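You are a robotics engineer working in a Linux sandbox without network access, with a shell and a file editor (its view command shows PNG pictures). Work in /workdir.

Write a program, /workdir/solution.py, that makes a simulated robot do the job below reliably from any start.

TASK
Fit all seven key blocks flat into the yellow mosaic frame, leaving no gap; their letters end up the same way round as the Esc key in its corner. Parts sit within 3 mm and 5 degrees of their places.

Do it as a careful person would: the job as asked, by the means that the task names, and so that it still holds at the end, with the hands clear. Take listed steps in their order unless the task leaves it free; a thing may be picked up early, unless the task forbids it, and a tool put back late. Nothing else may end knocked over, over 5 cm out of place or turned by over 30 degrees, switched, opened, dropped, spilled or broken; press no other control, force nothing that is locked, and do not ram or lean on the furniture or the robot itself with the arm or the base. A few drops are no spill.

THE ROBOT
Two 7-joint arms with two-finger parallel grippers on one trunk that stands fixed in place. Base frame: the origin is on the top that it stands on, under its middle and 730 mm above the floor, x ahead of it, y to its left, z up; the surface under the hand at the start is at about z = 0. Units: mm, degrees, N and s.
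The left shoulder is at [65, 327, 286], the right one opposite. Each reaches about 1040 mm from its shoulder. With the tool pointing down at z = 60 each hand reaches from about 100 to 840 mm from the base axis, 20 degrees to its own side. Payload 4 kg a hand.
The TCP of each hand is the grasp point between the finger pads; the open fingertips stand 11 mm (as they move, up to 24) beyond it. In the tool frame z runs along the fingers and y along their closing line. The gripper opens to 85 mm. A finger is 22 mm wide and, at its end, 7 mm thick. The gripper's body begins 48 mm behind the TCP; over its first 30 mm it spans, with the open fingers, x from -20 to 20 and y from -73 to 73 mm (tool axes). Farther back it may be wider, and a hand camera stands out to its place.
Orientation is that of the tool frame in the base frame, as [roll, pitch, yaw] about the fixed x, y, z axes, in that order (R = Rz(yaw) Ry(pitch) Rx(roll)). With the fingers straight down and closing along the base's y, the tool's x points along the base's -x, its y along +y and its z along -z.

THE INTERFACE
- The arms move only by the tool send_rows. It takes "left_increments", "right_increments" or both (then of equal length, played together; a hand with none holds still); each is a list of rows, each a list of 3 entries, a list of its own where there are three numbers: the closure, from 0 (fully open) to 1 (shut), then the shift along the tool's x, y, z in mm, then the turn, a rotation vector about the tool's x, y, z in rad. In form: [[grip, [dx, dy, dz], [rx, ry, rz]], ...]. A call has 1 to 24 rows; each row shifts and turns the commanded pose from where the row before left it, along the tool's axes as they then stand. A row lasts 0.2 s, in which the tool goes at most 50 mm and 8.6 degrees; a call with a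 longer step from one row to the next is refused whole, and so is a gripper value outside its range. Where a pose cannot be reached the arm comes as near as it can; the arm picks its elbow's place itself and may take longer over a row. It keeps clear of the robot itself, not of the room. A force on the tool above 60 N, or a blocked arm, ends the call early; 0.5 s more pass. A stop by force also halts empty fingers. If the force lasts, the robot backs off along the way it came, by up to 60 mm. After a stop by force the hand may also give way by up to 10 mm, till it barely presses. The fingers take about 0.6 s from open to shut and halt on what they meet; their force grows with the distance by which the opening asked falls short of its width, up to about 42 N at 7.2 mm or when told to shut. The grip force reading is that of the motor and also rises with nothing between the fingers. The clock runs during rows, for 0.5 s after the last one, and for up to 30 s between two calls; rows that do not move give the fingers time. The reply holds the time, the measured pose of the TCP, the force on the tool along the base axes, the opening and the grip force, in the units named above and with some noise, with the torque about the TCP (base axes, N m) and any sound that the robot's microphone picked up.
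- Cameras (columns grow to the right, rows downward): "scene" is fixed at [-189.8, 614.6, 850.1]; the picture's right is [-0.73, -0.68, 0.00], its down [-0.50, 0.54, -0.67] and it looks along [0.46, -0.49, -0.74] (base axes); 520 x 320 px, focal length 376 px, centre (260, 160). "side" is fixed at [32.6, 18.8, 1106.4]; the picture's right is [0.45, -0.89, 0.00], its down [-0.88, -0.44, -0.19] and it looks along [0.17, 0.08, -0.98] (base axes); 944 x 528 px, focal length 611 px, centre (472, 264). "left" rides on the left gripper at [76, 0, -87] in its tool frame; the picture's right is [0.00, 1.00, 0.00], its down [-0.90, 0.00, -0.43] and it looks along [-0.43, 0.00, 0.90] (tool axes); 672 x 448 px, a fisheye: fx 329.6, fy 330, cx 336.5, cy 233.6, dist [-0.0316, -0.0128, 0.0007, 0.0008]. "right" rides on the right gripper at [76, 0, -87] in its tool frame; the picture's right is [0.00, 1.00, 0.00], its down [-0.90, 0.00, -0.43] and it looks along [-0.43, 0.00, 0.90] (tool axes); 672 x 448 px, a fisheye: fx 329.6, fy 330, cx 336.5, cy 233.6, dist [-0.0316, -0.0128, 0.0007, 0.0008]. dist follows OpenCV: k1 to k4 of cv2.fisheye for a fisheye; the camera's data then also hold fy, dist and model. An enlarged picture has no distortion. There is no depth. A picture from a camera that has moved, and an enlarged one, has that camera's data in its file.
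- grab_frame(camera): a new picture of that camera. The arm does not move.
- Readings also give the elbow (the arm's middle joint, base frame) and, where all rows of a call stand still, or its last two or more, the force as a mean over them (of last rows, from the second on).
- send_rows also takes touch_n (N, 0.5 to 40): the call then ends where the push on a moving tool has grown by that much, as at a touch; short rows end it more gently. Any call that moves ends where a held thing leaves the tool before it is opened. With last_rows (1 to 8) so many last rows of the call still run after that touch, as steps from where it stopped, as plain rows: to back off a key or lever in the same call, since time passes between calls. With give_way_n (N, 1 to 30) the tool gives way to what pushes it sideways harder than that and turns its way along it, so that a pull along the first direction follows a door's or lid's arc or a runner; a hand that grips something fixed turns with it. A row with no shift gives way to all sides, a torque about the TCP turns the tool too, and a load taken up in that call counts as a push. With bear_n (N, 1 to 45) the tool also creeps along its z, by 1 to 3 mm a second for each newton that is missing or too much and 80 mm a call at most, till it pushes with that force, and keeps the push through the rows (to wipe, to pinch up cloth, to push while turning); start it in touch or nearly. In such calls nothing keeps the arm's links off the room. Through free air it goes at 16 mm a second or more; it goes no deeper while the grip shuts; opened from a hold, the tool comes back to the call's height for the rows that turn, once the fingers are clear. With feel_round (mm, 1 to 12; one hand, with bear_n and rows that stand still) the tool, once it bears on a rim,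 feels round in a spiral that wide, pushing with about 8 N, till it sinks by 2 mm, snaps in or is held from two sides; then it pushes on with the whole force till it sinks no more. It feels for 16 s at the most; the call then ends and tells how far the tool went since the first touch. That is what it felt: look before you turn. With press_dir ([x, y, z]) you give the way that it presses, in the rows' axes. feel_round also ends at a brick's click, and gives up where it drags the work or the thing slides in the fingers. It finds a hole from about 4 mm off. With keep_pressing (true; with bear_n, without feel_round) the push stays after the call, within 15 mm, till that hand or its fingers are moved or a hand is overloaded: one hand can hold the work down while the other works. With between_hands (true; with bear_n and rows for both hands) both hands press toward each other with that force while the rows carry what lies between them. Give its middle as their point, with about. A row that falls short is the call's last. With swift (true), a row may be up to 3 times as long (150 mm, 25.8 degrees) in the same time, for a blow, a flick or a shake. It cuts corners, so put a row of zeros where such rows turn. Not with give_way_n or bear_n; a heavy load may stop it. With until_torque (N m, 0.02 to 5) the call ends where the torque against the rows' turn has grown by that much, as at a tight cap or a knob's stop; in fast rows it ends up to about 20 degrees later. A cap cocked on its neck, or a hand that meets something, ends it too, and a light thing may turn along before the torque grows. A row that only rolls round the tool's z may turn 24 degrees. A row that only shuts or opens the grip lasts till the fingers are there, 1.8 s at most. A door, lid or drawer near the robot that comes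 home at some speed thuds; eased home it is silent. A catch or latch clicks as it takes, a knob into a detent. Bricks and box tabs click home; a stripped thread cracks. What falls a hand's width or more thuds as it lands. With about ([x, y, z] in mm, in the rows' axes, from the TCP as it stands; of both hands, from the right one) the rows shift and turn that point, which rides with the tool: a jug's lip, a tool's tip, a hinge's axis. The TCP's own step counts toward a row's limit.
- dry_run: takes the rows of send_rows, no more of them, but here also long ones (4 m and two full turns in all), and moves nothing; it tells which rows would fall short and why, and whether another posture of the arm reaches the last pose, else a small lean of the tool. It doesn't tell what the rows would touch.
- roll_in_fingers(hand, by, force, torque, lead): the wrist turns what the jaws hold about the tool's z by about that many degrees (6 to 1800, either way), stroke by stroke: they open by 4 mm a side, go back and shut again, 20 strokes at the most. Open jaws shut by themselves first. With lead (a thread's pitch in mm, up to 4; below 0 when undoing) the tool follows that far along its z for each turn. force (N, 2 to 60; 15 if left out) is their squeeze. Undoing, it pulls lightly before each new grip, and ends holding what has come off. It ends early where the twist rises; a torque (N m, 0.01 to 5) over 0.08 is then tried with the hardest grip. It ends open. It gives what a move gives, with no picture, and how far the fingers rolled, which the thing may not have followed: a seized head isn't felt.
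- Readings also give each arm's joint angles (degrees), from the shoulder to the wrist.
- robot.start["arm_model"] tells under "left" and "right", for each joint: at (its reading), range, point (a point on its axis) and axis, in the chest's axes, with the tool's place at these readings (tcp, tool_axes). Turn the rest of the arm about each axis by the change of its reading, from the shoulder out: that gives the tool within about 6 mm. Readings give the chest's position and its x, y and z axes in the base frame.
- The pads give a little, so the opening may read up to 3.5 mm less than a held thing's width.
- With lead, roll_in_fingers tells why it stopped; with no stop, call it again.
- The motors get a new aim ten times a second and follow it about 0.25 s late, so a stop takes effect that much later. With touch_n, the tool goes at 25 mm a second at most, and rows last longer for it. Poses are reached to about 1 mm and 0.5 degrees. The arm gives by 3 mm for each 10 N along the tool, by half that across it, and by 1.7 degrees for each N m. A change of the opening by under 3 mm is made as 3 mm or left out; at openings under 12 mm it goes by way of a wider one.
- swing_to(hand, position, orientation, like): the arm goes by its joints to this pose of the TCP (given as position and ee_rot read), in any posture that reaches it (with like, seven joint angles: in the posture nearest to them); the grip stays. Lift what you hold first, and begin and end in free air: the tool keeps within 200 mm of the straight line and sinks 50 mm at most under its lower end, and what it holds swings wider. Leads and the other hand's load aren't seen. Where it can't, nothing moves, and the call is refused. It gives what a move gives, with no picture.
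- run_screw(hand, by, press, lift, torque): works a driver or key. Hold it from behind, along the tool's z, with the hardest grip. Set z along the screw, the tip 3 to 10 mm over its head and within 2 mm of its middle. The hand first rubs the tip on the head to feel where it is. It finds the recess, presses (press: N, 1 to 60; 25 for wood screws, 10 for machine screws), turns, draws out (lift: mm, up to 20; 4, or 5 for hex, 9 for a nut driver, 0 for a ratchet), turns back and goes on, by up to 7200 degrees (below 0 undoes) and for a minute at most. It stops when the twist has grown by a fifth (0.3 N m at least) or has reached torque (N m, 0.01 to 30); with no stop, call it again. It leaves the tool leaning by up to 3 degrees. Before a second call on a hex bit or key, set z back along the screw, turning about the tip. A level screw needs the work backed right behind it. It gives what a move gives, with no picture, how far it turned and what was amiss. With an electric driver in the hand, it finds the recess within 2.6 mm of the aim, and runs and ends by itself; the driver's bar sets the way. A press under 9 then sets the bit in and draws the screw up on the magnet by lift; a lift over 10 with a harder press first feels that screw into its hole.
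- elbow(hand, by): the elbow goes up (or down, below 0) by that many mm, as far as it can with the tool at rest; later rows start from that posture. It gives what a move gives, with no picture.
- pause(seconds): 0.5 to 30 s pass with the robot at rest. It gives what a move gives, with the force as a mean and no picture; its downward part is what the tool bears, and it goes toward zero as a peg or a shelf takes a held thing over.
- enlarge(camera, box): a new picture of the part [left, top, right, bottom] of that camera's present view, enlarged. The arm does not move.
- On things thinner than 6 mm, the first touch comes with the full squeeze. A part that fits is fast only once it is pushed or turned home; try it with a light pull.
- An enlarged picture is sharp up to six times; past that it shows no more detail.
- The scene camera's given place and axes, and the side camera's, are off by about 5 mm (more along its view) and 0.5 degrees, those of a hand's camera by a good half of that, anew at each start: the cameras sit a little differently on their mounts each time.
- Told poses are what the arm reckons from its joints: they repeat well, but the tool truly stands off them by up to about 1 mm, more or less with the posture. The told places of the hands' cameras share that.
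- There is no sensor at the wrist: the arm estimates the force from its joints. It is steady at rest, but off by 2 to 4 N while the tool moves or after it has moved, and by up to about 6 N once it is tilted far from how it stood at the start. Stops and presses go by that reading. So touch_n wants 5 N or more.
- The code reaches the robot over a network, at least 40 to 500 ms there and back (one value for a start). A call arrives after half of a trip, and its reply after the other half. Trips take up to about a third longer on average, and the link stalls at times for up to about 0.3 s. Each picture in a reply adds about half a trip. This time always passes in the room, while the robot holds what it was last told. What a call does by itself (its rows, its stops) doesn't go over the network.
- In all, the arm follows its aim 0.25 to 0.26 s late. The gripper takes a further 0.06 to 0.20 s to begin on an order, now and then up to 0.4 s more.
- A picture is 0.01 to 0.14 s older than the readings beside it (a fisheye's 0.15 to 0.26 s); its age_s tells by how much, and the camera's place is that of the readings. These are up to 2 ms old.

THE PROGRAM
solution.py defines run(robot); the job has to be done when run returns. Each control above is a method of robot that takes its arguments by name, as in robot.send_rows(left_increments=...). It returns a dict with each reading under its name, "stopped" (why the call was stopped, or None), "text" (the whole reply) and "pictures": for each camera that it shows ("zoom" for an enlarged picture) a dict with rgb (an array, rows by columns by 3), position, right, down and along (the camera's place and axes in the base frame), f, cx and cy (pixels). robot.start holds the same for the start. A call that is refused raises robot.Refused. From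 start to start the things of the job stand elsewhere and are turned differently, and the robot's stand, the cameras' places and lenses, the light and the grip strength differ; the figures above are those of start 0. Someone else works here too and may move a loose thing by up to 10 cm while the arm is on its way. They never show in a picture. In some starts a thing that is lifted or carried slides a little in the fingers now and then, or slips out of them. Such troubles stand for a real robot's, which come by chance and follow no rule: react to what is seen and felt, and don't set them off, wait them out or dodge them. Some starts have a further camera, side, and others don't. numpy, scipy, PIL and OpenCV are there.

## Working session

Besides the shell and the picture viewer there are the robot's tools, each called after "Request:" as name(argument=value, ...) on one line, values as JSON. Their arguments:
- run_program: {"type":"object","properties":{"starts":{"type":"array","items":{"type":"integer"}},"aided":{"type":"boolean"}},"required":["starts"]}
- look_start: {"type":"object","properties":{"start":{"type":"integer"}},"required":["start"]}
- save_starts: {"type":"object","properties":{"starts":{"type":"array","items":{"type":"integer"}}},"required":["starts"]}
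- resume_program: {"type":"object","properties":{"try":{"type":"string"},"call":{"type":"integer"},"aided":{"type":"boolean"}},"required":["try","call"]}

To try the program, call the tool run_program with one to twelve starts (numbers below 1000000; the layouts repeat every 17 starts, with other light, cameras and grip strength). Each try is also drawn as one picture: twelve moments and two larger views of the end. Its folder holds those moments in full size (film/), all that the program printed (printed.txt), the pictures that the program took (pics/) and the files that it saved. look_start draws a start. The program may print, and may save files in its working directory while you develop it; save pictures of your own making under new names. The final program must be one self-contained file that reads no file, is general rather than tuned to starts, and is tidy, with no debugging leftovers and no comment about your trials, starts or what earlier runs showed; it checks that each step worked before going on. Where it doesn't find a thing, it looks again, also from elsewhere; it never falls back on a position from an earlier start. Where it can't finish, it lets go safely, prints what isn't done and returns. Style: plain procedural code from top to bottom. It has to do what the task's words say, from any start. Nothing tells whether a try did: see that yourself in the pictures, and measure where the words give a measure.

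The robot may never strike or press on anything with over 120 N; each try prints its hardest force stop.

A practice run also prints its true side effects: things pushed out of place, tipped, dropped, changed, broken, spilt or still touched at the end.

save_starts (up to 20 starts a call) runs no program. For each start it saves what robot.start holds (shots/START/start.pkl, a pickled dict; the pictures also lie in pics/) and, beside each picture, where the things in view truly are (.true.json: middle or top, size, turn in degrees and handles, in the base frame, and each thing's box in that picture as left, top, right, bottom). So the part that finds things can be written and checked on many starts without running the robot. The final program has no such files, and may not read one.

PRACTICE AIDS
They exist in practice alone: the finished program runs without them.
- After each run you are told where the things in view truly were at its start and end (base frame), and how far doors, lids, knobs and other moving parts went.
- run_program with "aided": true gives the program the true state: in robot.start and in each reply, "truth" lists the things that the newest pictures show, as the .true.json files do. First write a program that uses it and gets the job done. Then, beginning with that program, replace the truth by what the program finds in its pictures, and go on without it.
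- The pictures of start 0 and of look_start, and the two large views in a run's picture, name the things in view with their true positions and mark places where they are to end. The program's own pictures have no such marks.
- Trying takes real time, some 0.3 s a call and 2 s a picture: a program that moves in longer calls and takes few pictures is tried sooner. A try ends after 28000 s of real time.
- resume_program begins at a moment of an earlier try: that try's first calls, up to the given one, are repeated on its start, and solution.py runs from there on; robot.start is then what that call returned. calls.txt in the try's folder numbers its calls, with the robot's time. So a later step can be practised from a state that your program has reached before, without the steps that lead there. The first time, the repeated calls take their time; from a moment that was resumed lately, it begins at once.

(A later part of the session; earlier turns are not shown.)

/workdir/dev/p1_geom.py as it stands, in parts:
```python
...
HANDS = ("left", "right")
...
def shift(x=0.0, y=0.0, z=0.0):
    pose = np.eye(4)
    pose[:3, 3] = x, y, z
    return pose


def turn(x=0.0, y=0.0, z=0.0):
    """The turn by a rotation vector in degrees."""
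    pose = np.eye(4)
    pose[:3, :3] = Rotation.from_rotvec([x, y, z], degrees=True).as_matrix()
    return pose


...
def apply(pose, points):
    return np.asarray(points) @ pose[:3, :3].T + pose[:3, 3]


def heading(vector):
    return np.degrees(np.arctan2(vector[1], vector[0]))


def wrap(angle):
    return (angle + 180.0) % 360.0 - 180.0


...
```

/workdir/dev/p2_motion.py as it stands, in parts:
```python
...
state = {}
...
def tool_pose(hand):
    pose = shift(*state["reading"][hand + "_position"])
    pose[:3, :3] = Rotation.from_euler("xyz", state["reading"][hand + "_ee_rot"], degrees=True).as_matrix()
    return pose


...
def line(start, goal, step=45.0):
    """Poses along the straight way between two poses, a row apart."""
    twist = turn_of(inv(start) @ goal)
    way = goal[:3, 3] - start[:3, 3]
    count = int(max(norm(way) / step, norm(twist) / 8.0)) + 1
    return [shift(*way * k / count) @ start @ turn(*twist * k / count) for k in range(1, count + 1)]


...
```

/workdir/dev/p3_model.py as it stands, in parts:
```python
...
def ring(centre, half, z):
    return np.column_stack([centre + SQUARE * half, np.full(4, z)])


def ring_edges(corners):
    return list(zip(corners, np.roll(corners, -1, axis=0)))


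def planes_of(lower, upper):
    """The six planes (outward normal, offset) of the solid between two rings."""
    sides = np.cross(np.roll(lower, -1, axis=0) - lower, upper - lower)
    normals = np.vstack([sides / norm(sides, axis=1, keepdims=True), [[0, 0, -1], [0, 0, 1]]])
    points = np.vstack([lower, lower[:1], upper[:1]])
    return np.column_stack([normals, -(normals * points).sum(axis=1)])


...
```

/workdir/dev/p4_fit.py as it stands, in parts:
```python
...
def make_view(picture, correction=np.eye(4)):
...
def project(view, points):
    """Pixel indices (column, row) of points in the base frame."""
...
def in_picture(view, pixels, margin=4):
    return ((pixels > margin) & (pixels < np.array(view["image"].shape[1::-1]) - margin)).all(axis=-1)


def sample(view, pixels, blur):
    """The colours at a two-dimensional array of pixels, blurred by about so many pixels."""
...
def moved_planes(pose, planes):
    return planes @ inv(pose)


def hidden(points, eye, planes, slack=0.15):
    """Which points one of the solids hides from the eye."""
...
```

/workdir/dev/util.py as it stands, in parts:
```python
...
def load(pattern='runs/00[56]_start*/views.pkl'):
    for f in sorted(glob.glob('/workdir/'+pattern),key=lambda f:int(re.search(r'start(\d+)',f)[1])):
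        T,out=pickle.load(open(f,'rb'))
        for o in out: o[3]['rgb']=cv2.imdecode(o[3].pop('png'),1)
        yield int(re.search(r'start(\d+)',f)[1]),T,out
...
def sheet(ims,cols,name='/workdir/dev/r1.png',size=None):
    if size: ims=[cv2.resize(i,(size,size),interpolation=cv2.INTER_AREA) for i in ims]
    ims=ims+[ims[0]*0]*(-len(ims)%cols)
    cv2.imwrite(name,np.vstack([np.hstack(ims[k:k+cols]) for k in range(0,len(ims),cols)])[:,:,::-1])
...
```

View /workdir/dev/r1.png

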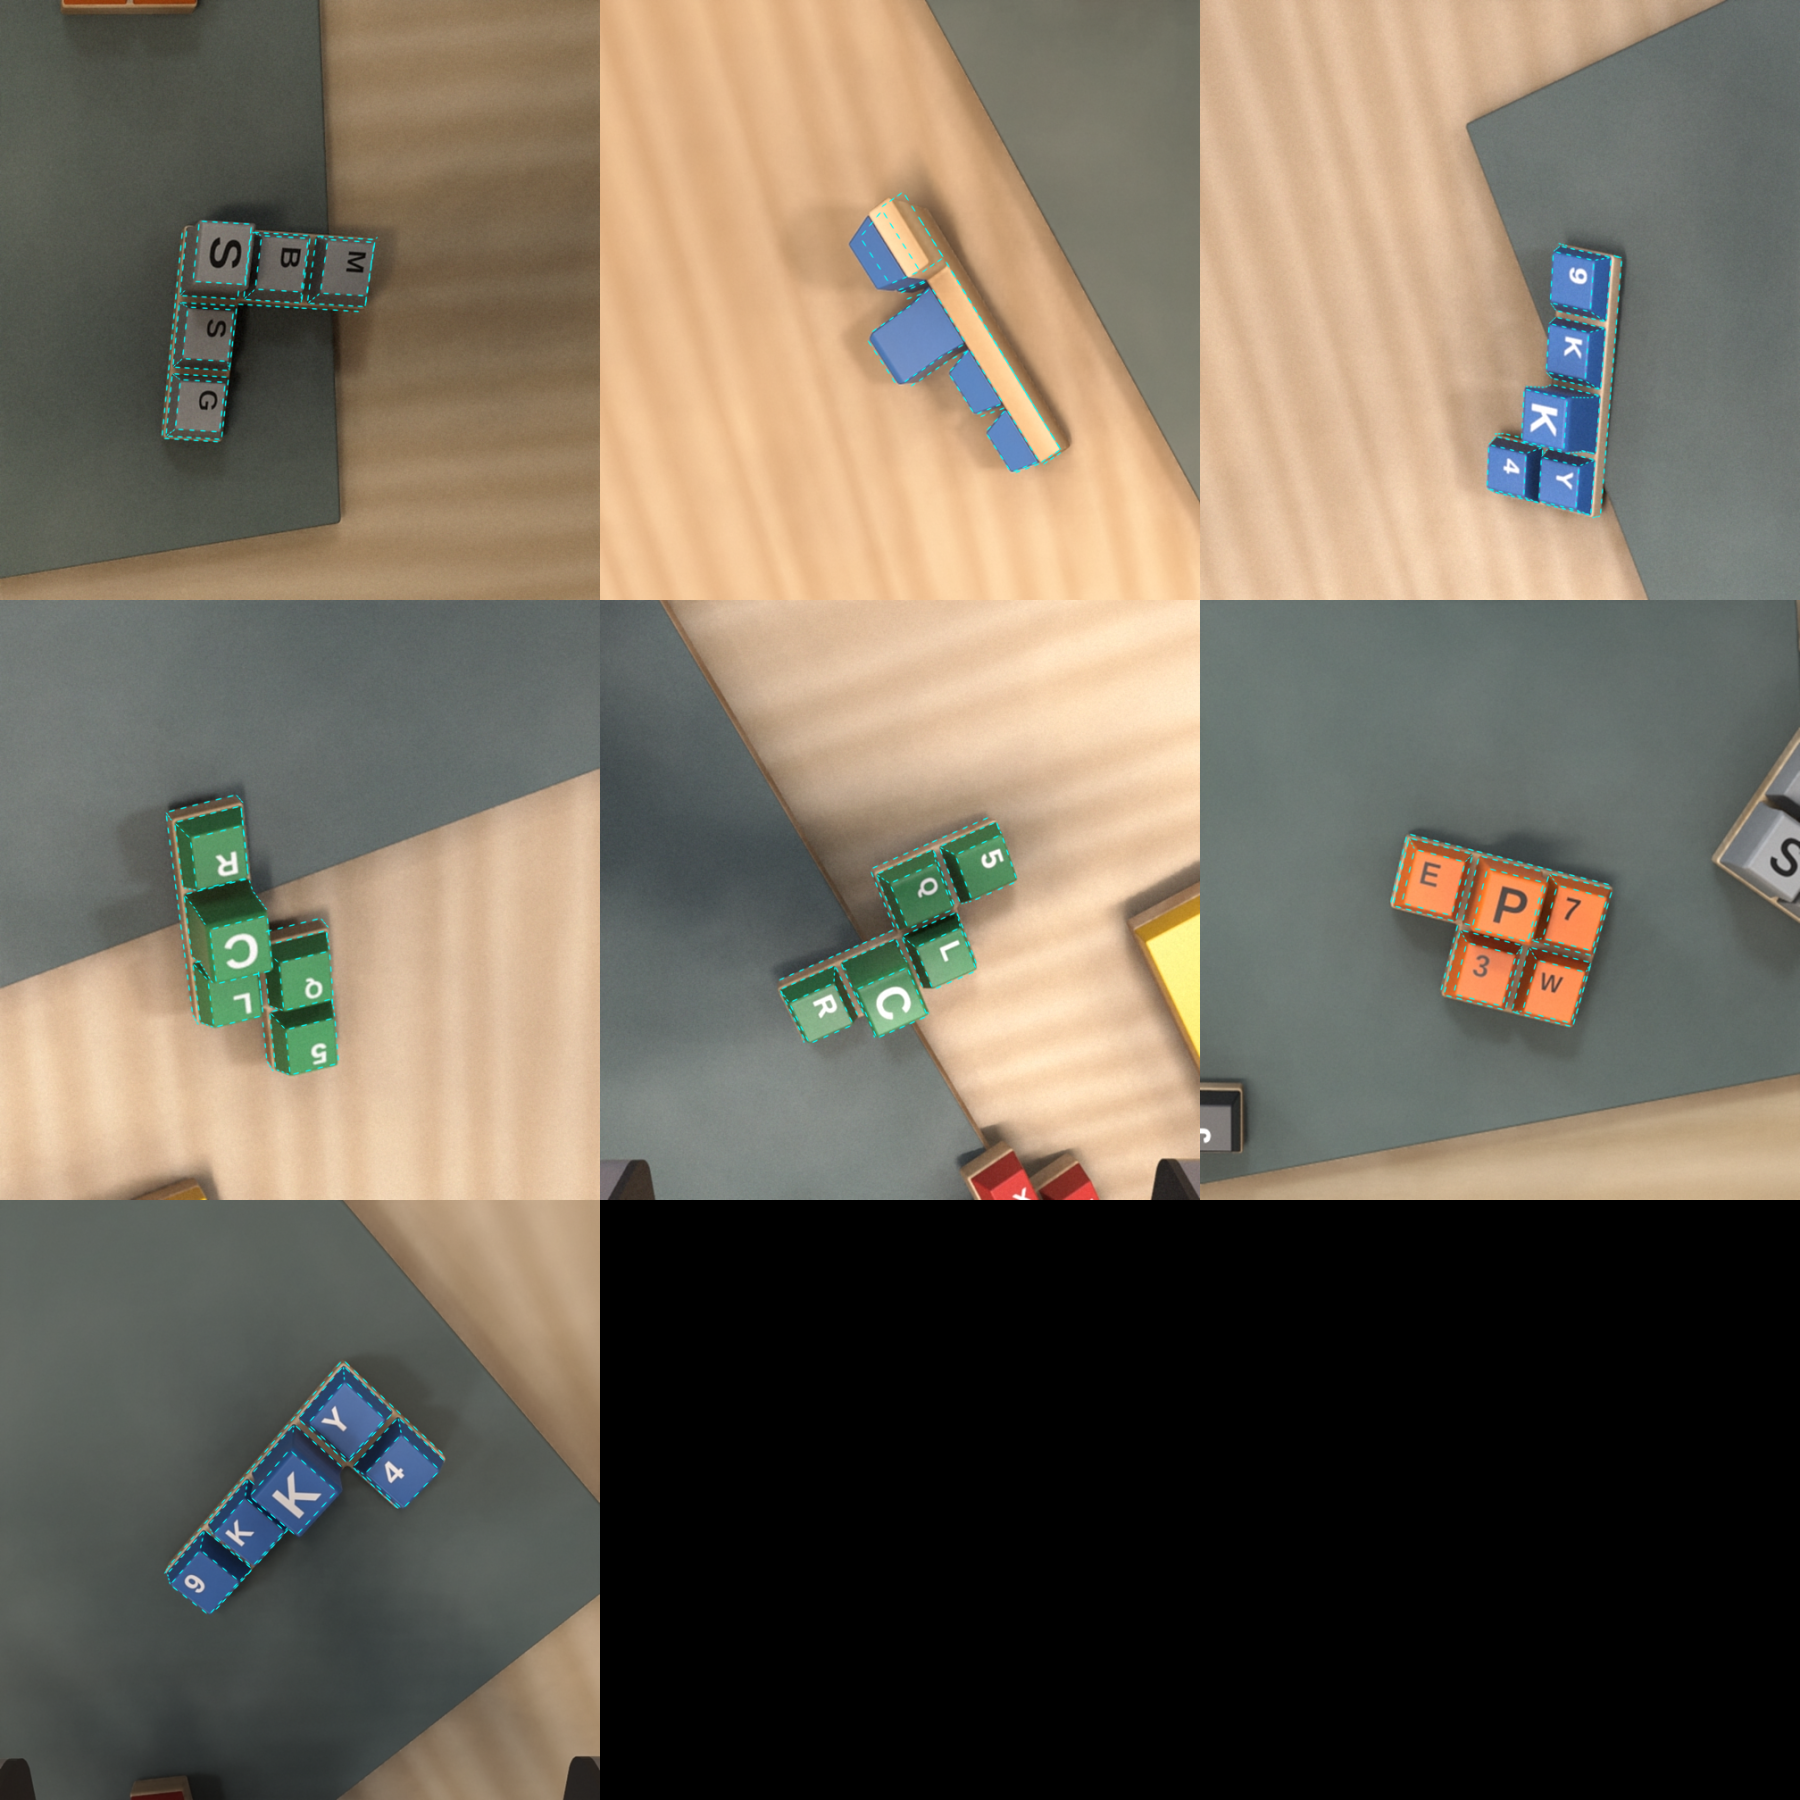

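```bash
cd /workdir; cat > dev/p3b_grip.py <<'E'


def fingertip(opening):
    """How far the fingertips stand beyond the TCP."""
    return np.interp(opening, [17, 30, 43, 60, 85], [24.3, 23.6, 22.3, 19.3, 11.2])


def gripper_solids(opening):
    """The hand in its tool frame, as solids between two rings: fingers, links, body, wrist and camera."""
    tip, pad = fingertip(opening), opening / 2
    solids = []
    for side in (-1, 1):
        for back, front in (((11, pad, pad + 7.5, tip - 38), (11, pad, pad + 7.5, tip)),
                            ((13.5, pad + 1, pad + 24, tip - 60), (11, pad + 1, pad + 15, tip - 17)),
                            ((20, 5, 73, -78), (15, pad + 5, pad + 32, tip - 42))):
            solids.append([ring([0, side * (near + far) / 2], [half, (far - near) / 2], z) for half, near, far, z in (back, front)])
    solids.append([ring(0, [40, 48], -130), ring(0, [20, 40], -48)])
    solids.append([ring(0, 48, -310), ring(0, 48, -130)])
    solids.append([ring([72, 0], [32, 25], -135), ring([80, 0], [22, 25], -80)])
    return solids
E
cat > dev/r4.py <<'E'
for f in 'p1_geom p2_motion p3_model p3b_grip p4_fit p5_search util'.split(): exec(open(f'/workdir/dev/{f}.py').read())
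V=pickle.load(open('runs/007_start0/views.pkl','rb'))
def wire(v,im,tool,solids,k=1):
    for lo,up in solids:
        for a,b in ring_edges(lo)+ring_edges(up)+list(zip(lo,up)):
            P=apply(tool,np.linspace(a,b,20))
            P=P[apply(inv(v['camera']),P)[:,2]>5]
            if len(P)>1: cv2.polylines(im,[((project(v,P)+.5)*k).astype(np.int32)],False,(0,255,255),1,cv2.LINE_AA)
ims=[]
for tag in ['frame red','held blue','after cream']:
    e=[v for v in V if v['tag']==tag][0];e['p']['rgb']=im=cv2.imdecode(e['p']['png'],1)
    v=make_view(e['p'],e['corr']);wire(v,im,e['tool'],gripper_solids(e['width'])[:7]);ims.append(im)
for s,cam in ((0,'side'),(3,'side'),(5,'scene'),(1,'side'),(2,'scene'),(7,'side')):
    st=pickle.load(open(f'shots/{s}/start.pkl','rb'));state['reading']=st
    v=make_view(st['pictures'][cam]);k=4;im=cv2.resize(st['pictures'][cam]['rgb'],None,fx=k,fy=k,interpolation=cv2.INTER_CUBIC)
    h='right';wire(v,im,tool_pose(h),gripper_solids(85),k);c=(project(v,apply(tool_pose(h),[20,0,-90]))*k).astype(int)
    im=cv2.copyMakeBorder(im,336,336,336,336,0);c=c.clip(0,np.array(im.shape[1::-1])-672);ims.append(im[c[1]:c[1]+672,c[0]:c[0]+672])
sheet(ims,3,size=600)
E
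python dev/r4.py
```

```text
(no output)
```

View /workdir/dev/r1.png

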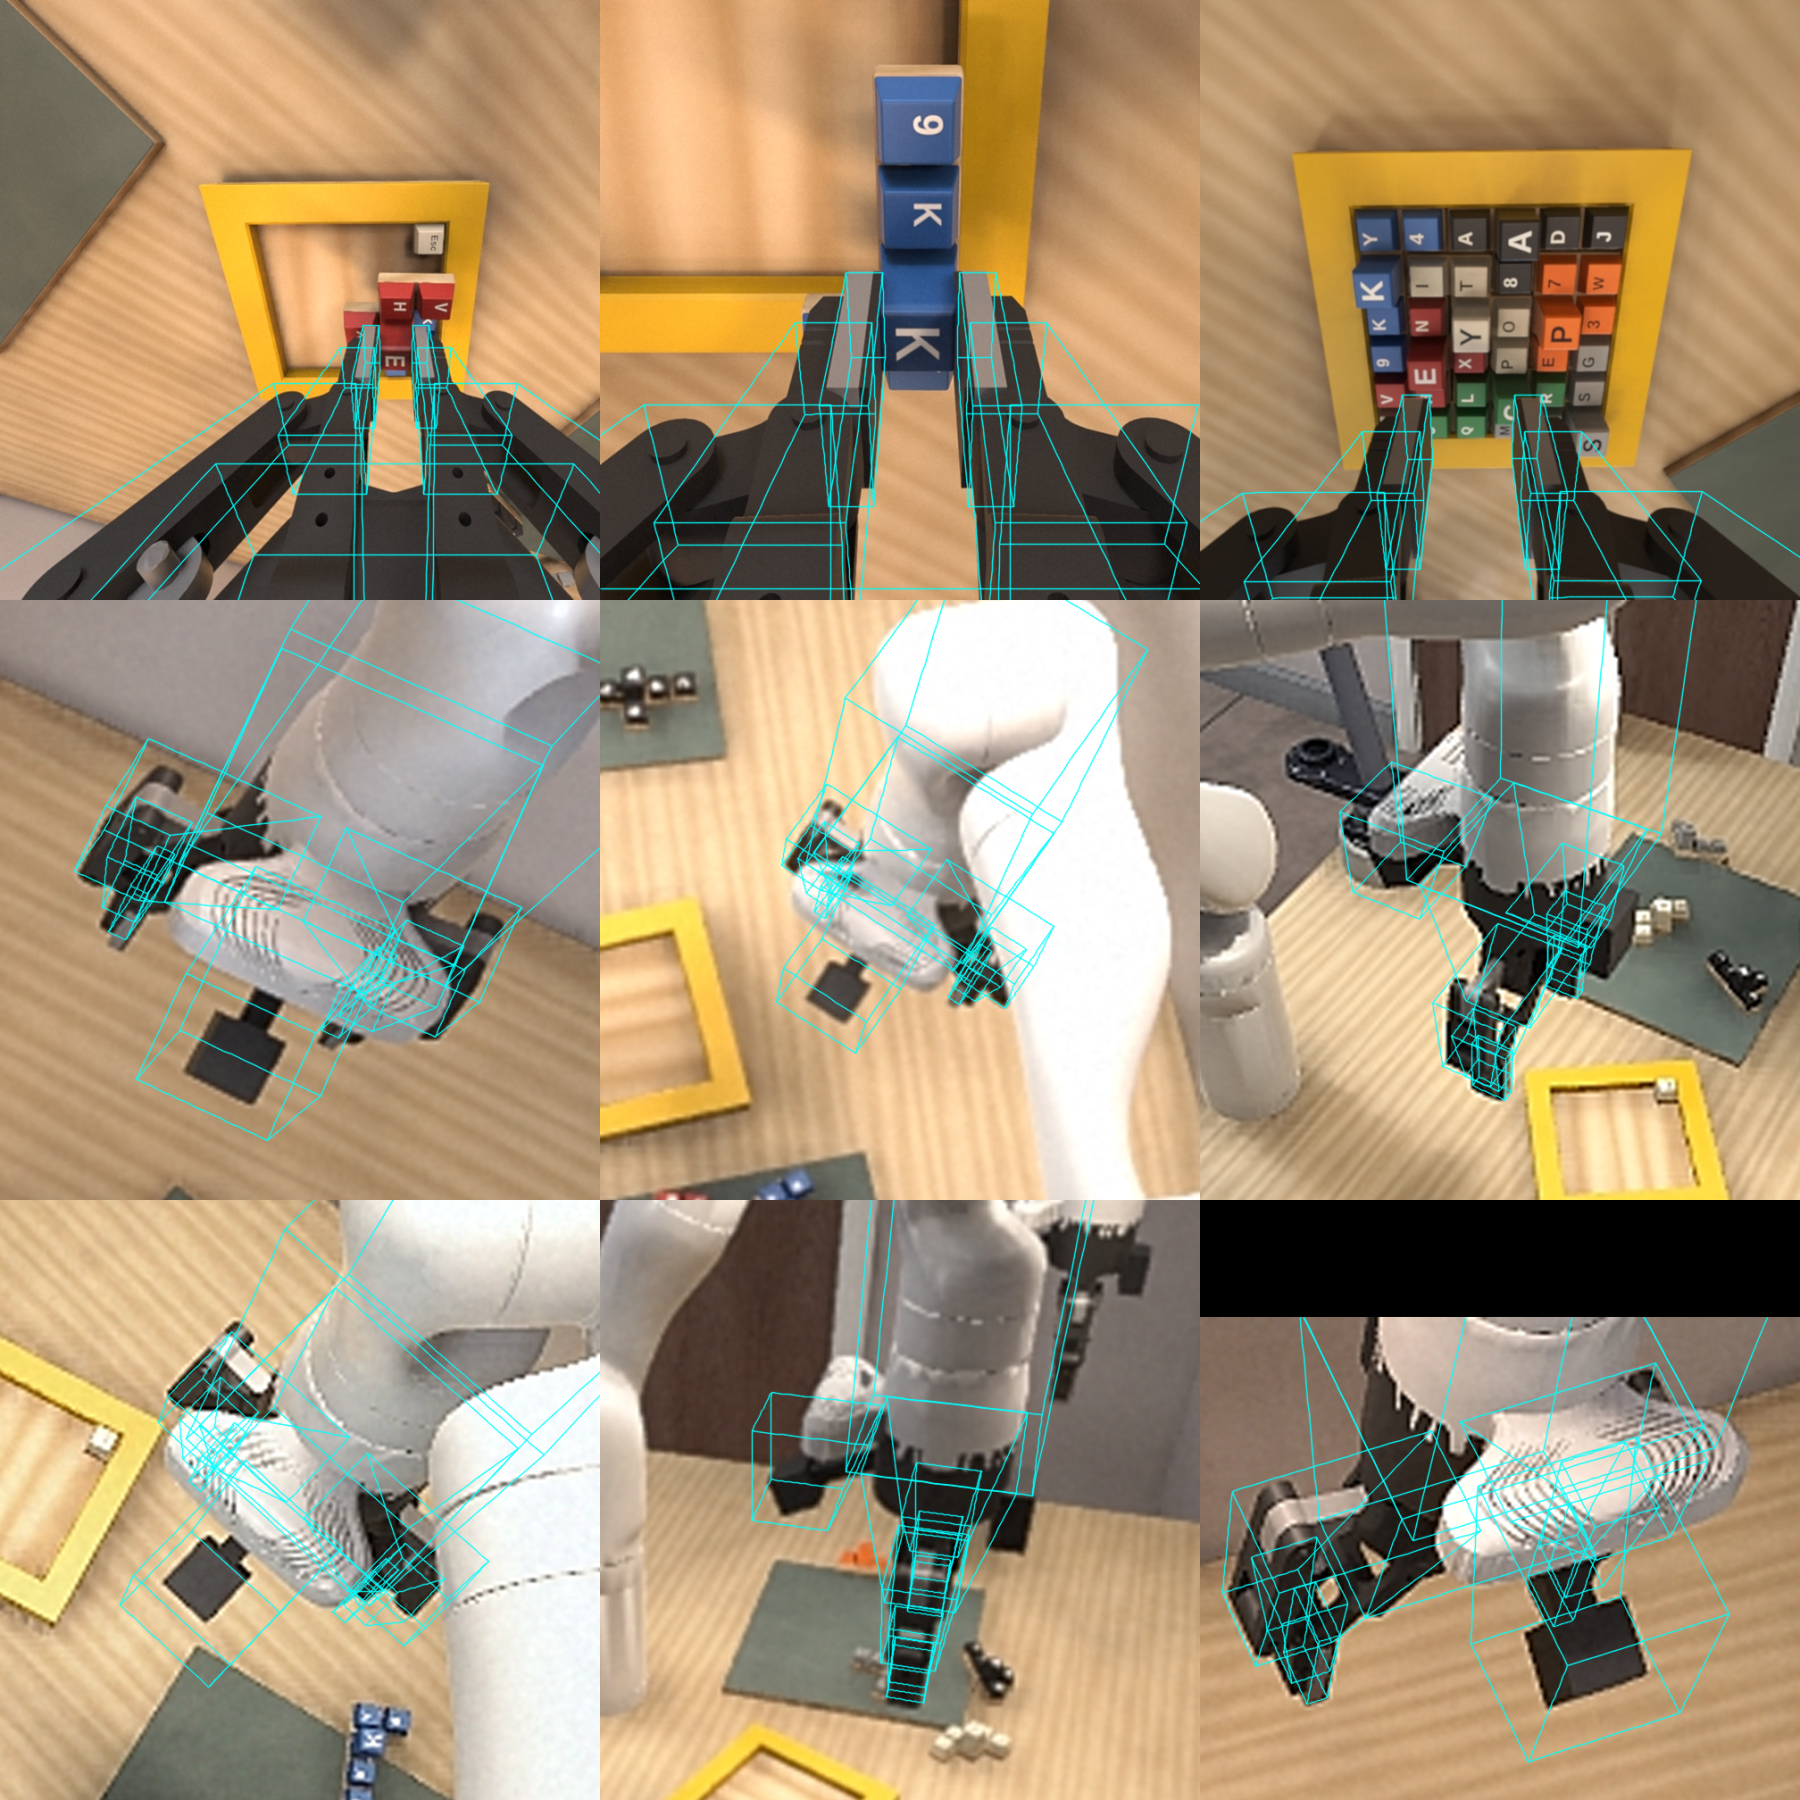

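```bash
cd /workdir; python - <<'E'
s=open('dev/p3b_grip.py').read()
s=s.replace("(11, pad + 1, pad + 15, tip - 17)","(13.5, pad + 1, pad + 14, tip - 11)")
s=s.replace("""    solids.append([ring([72, 0], [32, 25], -135), ring([80, 0], [22, 25], -80)])
""","""    solids.append([ring([55, 0], [25, 48], -160), ring([55, 0], [25, 48], -115)])
    solids.append([ring([70, 0], [30, 16], -115), ring([82, 0], [18, 16], -80)])
    solids.append([ring([-52, 0], [14, 22], -115), ring([-52, 0], [14, 22], -68)])
""")
open('dev/p3b_grip.py','w').write(s)
E
cat > dev/p6_scan.py <<'E'


# ---------------------------------------------------------------- spotting things in a wide picture

MAP_CELL, MAP_HEIGHT = 2.5, 20.0
MAP_GRID = np.stack(np.meshgrid(np.arange(-100, 950, MAP_CELL), np.arange(-900, 900, MAP_CELL), [MAP_HEIGHT],
                                indexing="ij"), axis=-1)[:, :, 0]


def table_map(view):
    """The picture laid out on the table, and which of its cells the camera really saw."""
    pixels = project(view, MAP_GRID)
    rays = apply(inv(view["camera"]), MAP_GRID)
    seen = in_picture(view, pixels) & (rays[..., 2] > 0.62 * norm(rays, axis=2))
    fingers = hidden(MAP_GRID[::4, ::4].reshape(-1, 3), view["camera"][:3, 3], view["hand"][:7], slack=-4)
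    seen &= ~fingers.reshape(seen[::4, ::4].shape).repeat(4, axis=0).repeat(4, axis=1)
    return sample(view, pixels, 0.7), cv2.erode(np.uint8(seen), np.ones((5, 5))).astype(bool)


def frame_guess(colours, seen):
    """Where a yellow square ring shows best in the map: its pose (but for quarter turns) and how well."""
    red, green, blue = np.moveaxis(colours, 2, 0)
    yellow = np.float32((np.minimum(red, green) - blue) / (np.maximum(red, green) + 20))
    yellow[~seen] = np.median(yellow[seen])
    steps = np.arange(-54, 55) * MAP_CELL
    square = np.stack(np.meshgrid(steps, steps, [0], indexing="ij"), axis=-1)[:, :, 0]
    guesses = []
    for yaw in range(0, 90, 5):
        out = abs(apply(turn(z=-yaw), square)).max(axis=2)
        rim, inside, outside = (cv2.filter2D(yellow, -1, np.float32(band / band.sum())) for band in (
            abs(out - 69) < 8, abs(out - 50) < 6, abs(out - 90) < 7))
        score = rim - np.maximum(inside, outside)
        guesses.append((shift(*MAP_GRID.reshape(-1, 3)[score.argmax(), :2]) @ turn(z=yaw), score.max()))
    return max(guesses, key=lambda guess: guess[1])


def busy_map(colours, seen):
    """How densely edges of two directions lie about each cell, as they do on a key block."""
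    light = norm(colours, axis=2, keepdims=True) + 60
    across, down = (cv2.Sobel(colours, -1, *order, scale=0.25) / light for order in ((1, 0), (0, 1)))
    parts = [part.sum(axis=2) for part in (across ** 2 + down ** 2, across ** 2 - down ** 2, 2 * across * down)]
    total, cosine, sine = (cv2.GaussianBlur(part * seen / (parts[0] + 0.15 ** 2), (0, 0), 3) for part in parts)
    return cv2.GaussianBlur(total - np.hypot(cosine, sine), (0, 0), 4)


def busy_spots(busy, least=0.08):
    """The middles of the busy patches, the busiest first."""
    peaks = np.argwhere((busy == cv2.dilate(busy, np.ones((17, 17)))) & (busy > least))
    return [MAP_GRID[row, column] for row, column in sorted(peaks, key=lambda peak: -busy[tuple(peak)])]
E
cat > dev/t_scan.py <<'E'
for f in 'p1_geom p2_motion p3_model p3b_grip p4_fit p5_search p6_scan util'.split(): exec(open(f'/workdir/dev/{f}.py').read())
HP=np.array([planes_of(*s) for s in gripper_solids(85)]);ims=[]
for s,T,out in load():
    for kind,h,n,p,tool in out:
        if kind=='survey':
            t0=time.time();v=make_view(p);v['hand']=moved_planes(tool,HP)
            c,seen=table_map(v);g,sc=frame_guess(c,seen);tf=T['mosaic frame']
            b=busy_map(c,seen);sp=busy_spots(b);cell=lambda q:(int((q[0]+100)/2.5),int((q[1]+900)/2.5))
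            B={k.split()[0]:np.array(t['centre']) for k,t in T.items() if 'key' in k}
            txt=[]
            for k,q in B.items():
                if seen[cell(q)]:
                    e=min(sp,key=lambda e:norm(e[:2]-q[:2]));txt.append('%s %.0f/%.2f'%(k[:3],norm(e[:2]-q[:2]),b[cell(e)]))
            false=[e for e in sp if min(norm(e[:2]-q[:2]) for q in B.values())>50 and norm(e[:2]-tf['centre'][:2])>110]
            print(s,h[0],'fr %.2f %.0f %.0f|'%(sc,norm(g[:2,3]-tf['centre'][:2]),wrap(4*(heading(g[:,0])-tf['yaw']))/4),' '.join(txt),'| F',[(int(e[0]),int(e[1]),round(float(b[cell(e)]),2)) for e in false][:4],len(false))
            if s in (19,20,24):
                im=(c*seen[...,None]).astype(np.uint8).copy()
                for e in sp: cv2.circle(im,cell(e)[::-1],12,(255,0,255),1)
                ims.append(im[::-1,::-1])
sheet(ims,3)
E
OMP_NUM_THREADS=1 python dev/t_scan.py
```

```text
17 l fr 0.23 6 0| blu 27/0.36 red 15/0.47 cre 7/0.50 gre 20/0.47 bla 7/0.54 gre 27/0.40 | F [(280, 182, 0.17), (252, -57, 0.15)] 2
17 l fr 0.21 4 0| cre 15/0.44 bla 22/0.54 ora 12/0.35 gre 23/0.37 | F [(-10, -5, 0.25), (-92, 7, 0.23), (-100, -95, 0.16), (367, 45, 0.13)] 7
17 r fr 0.25 2 0| red 5/0.61 gre 10/0.52 | F [(242, -40, 0.17), (20, 20, 0.16), (215, 285, 0.12), (462, -142, 0.1)] 4
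17 r fr 0.21 2 0| blu 20/0.47 red 7/0.59 gre 10/0.53 | F [(235, -537, 0.23), (-7, -17, 0.2), (-10, 35, 0.2), (-87, -30, 0.19)] 11
18 l fr 0.14 10 0| cre 6/0.50 bla 6/0.58 gre 18/0.43 | F [(437, 280, 0.14), (500, 830, 0.13), (382, 20, 0.13), (290, 240, 0.12)] 6
18 l fr 0.13 12 0| red 15/0.46 cre 13/0.47 bla 7/0.55 ora 12/0.48 gre 10/0.41 | F [(0, -50, 0.24), (7, -15, 0.21), (-100, -167, 0.19), (445, 275, 0.16)] 11
18 r fr 0.09 8 0| blu 18/0.50 red 8/0.61 cre 8/0.28 gre 9/0.49 bla 8/0.38 | F [(5, -15, 0.23), (10, 37, 0.22), (-70, 7, 0.2), (-100, 47, 0.16)] 6
18 r fr 0.05 246 10| blu 21/0.51 red 6/0.58 gre 5/0.48 | F [(7, 20, 0.23), (-77, 20, 0.19), (192, -437, 0.19), (-92, -60, 0.18)] 8
19 l fr 0.05 8 -2| cre 13/0.41 bla 6/0.52 ora 14/0.37 gre 16/0.40 | F [(370, 235, 0.13), (517, 832, 0.12), (412, 605, 0.09)] 3
19 l fr 0.11 9 -2| red 17/0.51 cre 16/0.44 bla 6/0.56 ora 14/0.37 gre 25/0.38 | F [(610, 832, 0.15), (420, 605, 0.11), (195, 607, 0.08)] 3
19 r fr 0.11 5 -2| blu 10/0.33 red 10/0.48 cre 12/0.30 bla 11/0.42 gre 17/0.31 | F [(7, -15, 0.3), (12, 40, 0.22), (-67, 10, 0.17), (-100, 50, 0.14)] 6
19 r fr 0.08 12 3| blu 7/0.37 red 10/0.50 gre 8/0.48 | F [(5, 15, 0.33), (-77, 15, 0.19), (-85, -60, 0.19), (190, -432, 0.17)] 9
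20 l fr 0.11 7 -3| cre 11/0.54 bla 11/0.50 ora 5/0.45 gre 20/0.32 | F [(710, 792, 0.17), (322, 232, 0.16), (435, 135, 0.14), (575, 512, 0.1)] 7
20 l fr 0.30 2 -3| blu 18/0.32 red 17/0.36 cre 14/0.50 gre 13/0.19 bla 14/0.49 ora 10/0.48 gre 17/0.42 | F [(322, 230, 0.19), (435, 130, 0.17), (197, 97, 0.15), (352, -55, 0.1)] 7
20 r fr 0.30 2 2| blu 23/0.55 red 13/0.56 cre 9/0.36 gre 14/0.52 bla 9/0.57 ora 4/0.32 gre 16/0.22 | F [(10, -7, 0.23), (-70, -12, 0.18), (72, -17, 0.16), (15, 47, 0.16)] 10
20 r fr 0.23 6 2| blu 18/0.51 red 4/0.53 gre 16/0.36 | F [(5, 17, 0.22), (2, -35, 0.17), (42, -440, 0.14), (75, -17, 0.13)] 9
21 l fr 0.26 4 0| red 14/0.55 cre 17/0.42 bla 15/0.57 ora 1/0.53 gre 18/0.38 | F [(427, 290, 0.16), (280, 262, 0.16), (500, 827, 0.13), (362, 625, 0.11)] 4
21 l fr 0.26 8 0| red 17/0.57 cre 6/0.42 gre 18/0.58 bla 23/0.58 ora 9/0.45 gre 23/0.34 | F [(435, 292, 0.2), (587, 830, 0.14), (372, 627, 0.11), (150, 607, 0.09)] 5
21 r fr 0.19 5 0| blu 29/0.53 red 6/0.54 cre 29/0.14 gre 10/0.52 bla 8/0.48 ora 1/0.25 gre 20/0.42 | F [(25, -7, 0.26), (30, 42, 0.24), (-50, 7, 0.23), (-72, 55, 0.13)] 6
21 r fr 0.08 9 0| blu 18/0.52 red 13/0.56 gre 6/0.53 | F [(10, 10, 0.29), (-72, 12, 0.2), (190, -432, 0.19), (-80, -62, 0.17)] 9
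22 l fr 0.21 7 1| red 8/0.50 cre 8/0.55 bla 10/0.54 ora 17/0.40 | F [(7, 15, 0.31), (12, -42, 0.22), (-65, -17, 0.13), (-40, -60, 0.1)] 8
22 l fr 0.08 8 1| cre 9/0.49 bla 9/0.48 ora 11/0.38 gre 19/0.33 | F [(12, -20, 0.31), (295, 367, 0.2), (17, 37, 0.17), (235, -80, 0.1)] 6
22 r fr 0.24 4 1| blu 15/0.55 red 8/0.56 gre 14/0.54 | F [(375, -340, 0.19), (542, -900, 0.17), (452, -100, 0.14), (415, -700, 0.1)] 6
22 r fr 0.24 0 1| blu 17/0.50 red 6/0.49 cre 17/0.27 gre 7/0.54 bla 18/0.39 | F [(292, -900, 0.34), (372, -340, 0.18), (455, -100, 0.14), (627, -900, 0.12)] 9
23 l fr 0.21 7 -2| blu 8/0.46 cre 13/0.50 gre 8/0.54 bla 7/0.58 ora 13/0.45 | F [(555, 782, 0.13), (447, 242, 0.13), (467, 10, 0.12), (457, 547, 0.11)] 7
23 l fr 0.22 4 -2| cre 8/0.44 gre 16/0.51 bla 10/0.55 ora 16/0.38 gre 15/0.40 | F [(-15, -50, 0.24), (-12, -15, 0.22), (630, 772, 0.18), (420, 777, 0.14)] 8
23 r fr 0.21 2 -2| blu 19/0.55 cre 22/0.40 gre 4/0.55 bla 21/0.52 | F [(2, -7, 0.29), (-70, 20, 0.25), (7, 50, 0.18), (272, 102, 0.12)] 9
23 r fr 0.09 3 -2| blu 17/0.53 red 2/0.58 gre 8/0.52 | F [(2, 22, 0.3), (215, -487, 0.22), (-75, -20, 0.19), (2, -27, 0.18)] 10
24 l fr 0.27 2 1| blu 22/0.41 red 9/0.42 gre 18/0.44 bla 6/0.63 gre 20/0.44 | F [(415, -67, 0.14), (192, -85, 0.13), (390, 272, 0.11), (432, -310, 0.08)] 5
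24 l fr 0.25 2 1| cre 13/0.50 bla 14/0.59 ora 2/0.47 gre 21/0.43 | F [(-15, 5, 0.29), (-100, 2, 0.28), (-100, -97, 0.17), (590, 725, 0.15)] 9
24 r fr 0.18 6 1| blu 22/0.55 red 4/0.63 cre 11/0.18 gre 7/0.45 | F [(7, 17, 0.18), (247, 47, 0.12), (410, -80, 0.11), (185, -100, 0.1)] 6
24 r fr 0.16 3 1| blu 16/0.47 red 8/0.60 gre 14/0.42 | F [(-100, 17, 0.23), (-12, 45, 0.21), (-20, 5, 0.21), (232, -545, 0.2)] 13
25 l fr 0.05 12 -7| cre 10/0.46 bla 8/0.50 gre 14/0.36 | F [(510, 832, 0.16), (342, 240, 0.15), (395, 602, 0.12), (400, 360, 0.09)] 4
25 l fr 0.12 6 -2| blu 14/0.42 red 16/0.46 cre 23/0.30 bla 11/0.47 ora 10/0.42 gre 18/0.35 | F [(345, 237, 0.17), (602, 832, 0.14), (402, 600, 0.11), (405, 362, 0.09)] 5
25 r fr 0.25 4 -2| blu 17/0.34 red 11/0.52 cre 30/0.41 bla 13/0.50 ora 3/0.27 | F [(-2, -20, 0.22), (0, 35, 0.2), (397, 347, 0.1), (-100, 47, 0.09)] 4
25 r fr 0.24 4 -2| blu 15/0.36 red 10/0.55 gre 9/0.52 | F [(-5, 7, 0.32), (-92, 10, 0.19), (505, -445, 0.15), (5, -55, 0.14)] 7
26 l fr 0.32 7 0| blu 17/0.39 cre 6/0.57 gre 4/0.51 bla 5/0.60 ora 7/0.51 gre 13/0.41 | F [(342, 312, 0.18), (507, 832, 0.11), (507, -165, 0.09)] 3
26 l fr 0.28 4 0| cre 10/0.46 gre 10/0.50 bla 14/0.53 ora 7/0.54 gre 17/0.35 | F [(-15, -22, 0.26), (-45, -147, 0.22), (365, 855, 0.17), (587, 825, 0.14)] 8
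26 r fr 0.29 4 0| blu 22/0.54 red 10/0.56 gre 6/0.58 bla 17/0.47 | F [(5, -7, 0.26), (-72, 15, 0.2), (7, 50, 0.17), (325, 150, 0.15)] 7
26 r fr 0.05 5 -5| blu 21/0.55 red 9/0.51 gre 4/0.53 | F [(-2, 25, 0.26), (217, -437, 0.2), (0, -30, 0.17), (-40, -52, 0.15)] 11
```

View /workdir/dev/r1.png

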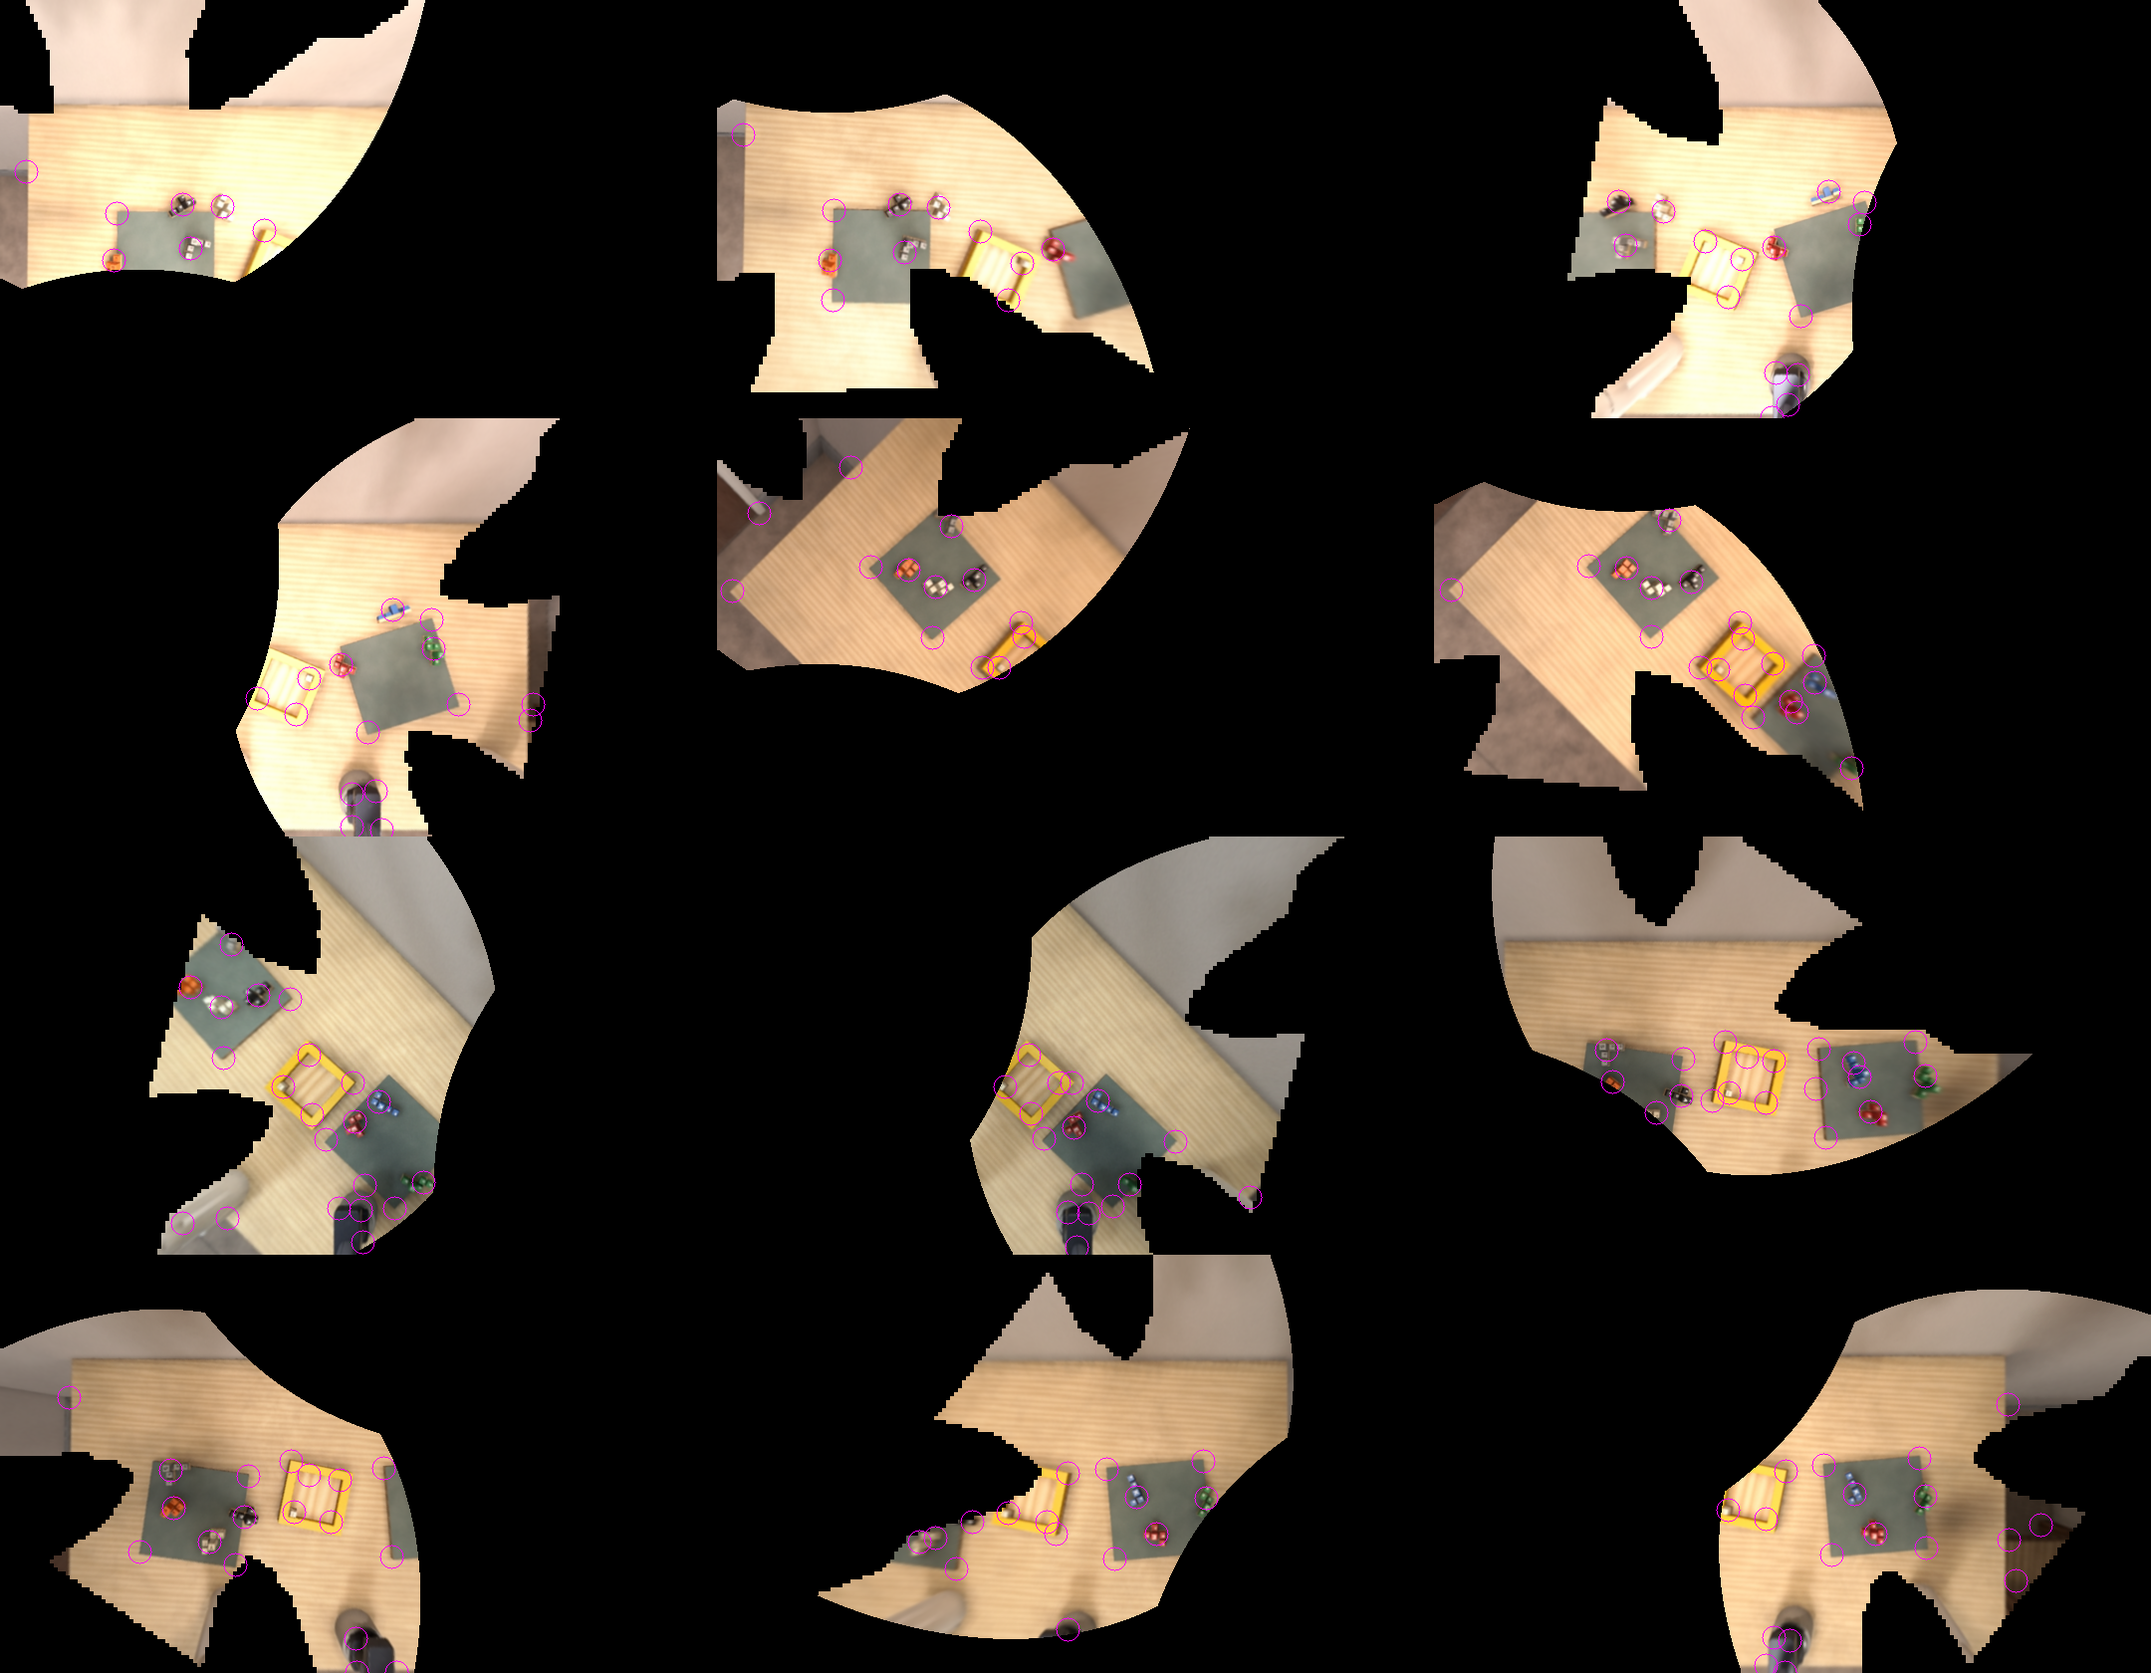

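```bash
cd /workdir; cat > dev/r4.py <<'E'
for f in 'p1_geom p2_motion p3_model p3b_grip p4_fit p5_search p6_scan util'.split(): exec(open(f'/workdir/dev/{f}.py').read())
ims=[];C=4.
g=np.stack(np.meshgrid(np.arange(1000,-100,-C),np.arange(900,-900,-C),[0],indexing='ij'),-1)[:,:,0]
px=lambda p:(int((900-p[1])/C),int((1000-p[0])/C))
for s in range(17):
    st=pickle.load(open(f'shots/{s}/start.pkl','rb'));im=np.zeros(g.shape,np.uint8)
    for cam in ('scene','left','right','side'):
        v=make_view(st['pictures'][cam]);p=project(v,g);r=apply(inv(v['camera']),g);ok=in_picture(v,p)&(r[...,2]>.6*norm(r,axis=2))
        if cam in HANDS: ok&=p[...,1]<280
        im[ok]=sample(v,p,.7)[ok]
    for x in range(0,1000,200): cv2.line(im,px([x,900]),px([x,-900]),(255,255,255),1) if x else 0
    T={}
    for f in glob.glob(f'shots/{s}/pics/*.true.json'):
        for t in json.load(open(f))['things']: T[t['name']]=t
    for n,t in T.items():
        if 'key' in n: cv2.circle(im,px(t['centre']),5,(255,0,255),1)
        if 'key' in n and t['tilt']>40: print(s,t)
    for h in HANDS: cv2.drawMarker(im,px(st[h+'_position']),(0,255,255),0,10)
    cv2.putText(im,str(s),(5,25),0,.9,(255,0,0),2);ims.append(im)
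sheet(ims,4)
E
python dev/r4.py
```

```text
2 {'name': 'blue key block', 'centre': [462.0, -84.0, 18.0], 'size': [76.0, 38.0, 33.0], 'yaw': -71.0, 'tilt': 93, 'foot_top_z': [-1.0, 38.0], 'box': [-15, 182, 2, 211]}
8 {'name': 'blue key block', 'centre': [393.0, 85.0, 18.0], 'size': [76.0, 38.0, 33.0], 'yaw': -2.0, 'tilt': 93, 'foot_top_z': [-1.0, 38.0], 'box': [5, 92, 43, 158]}
```

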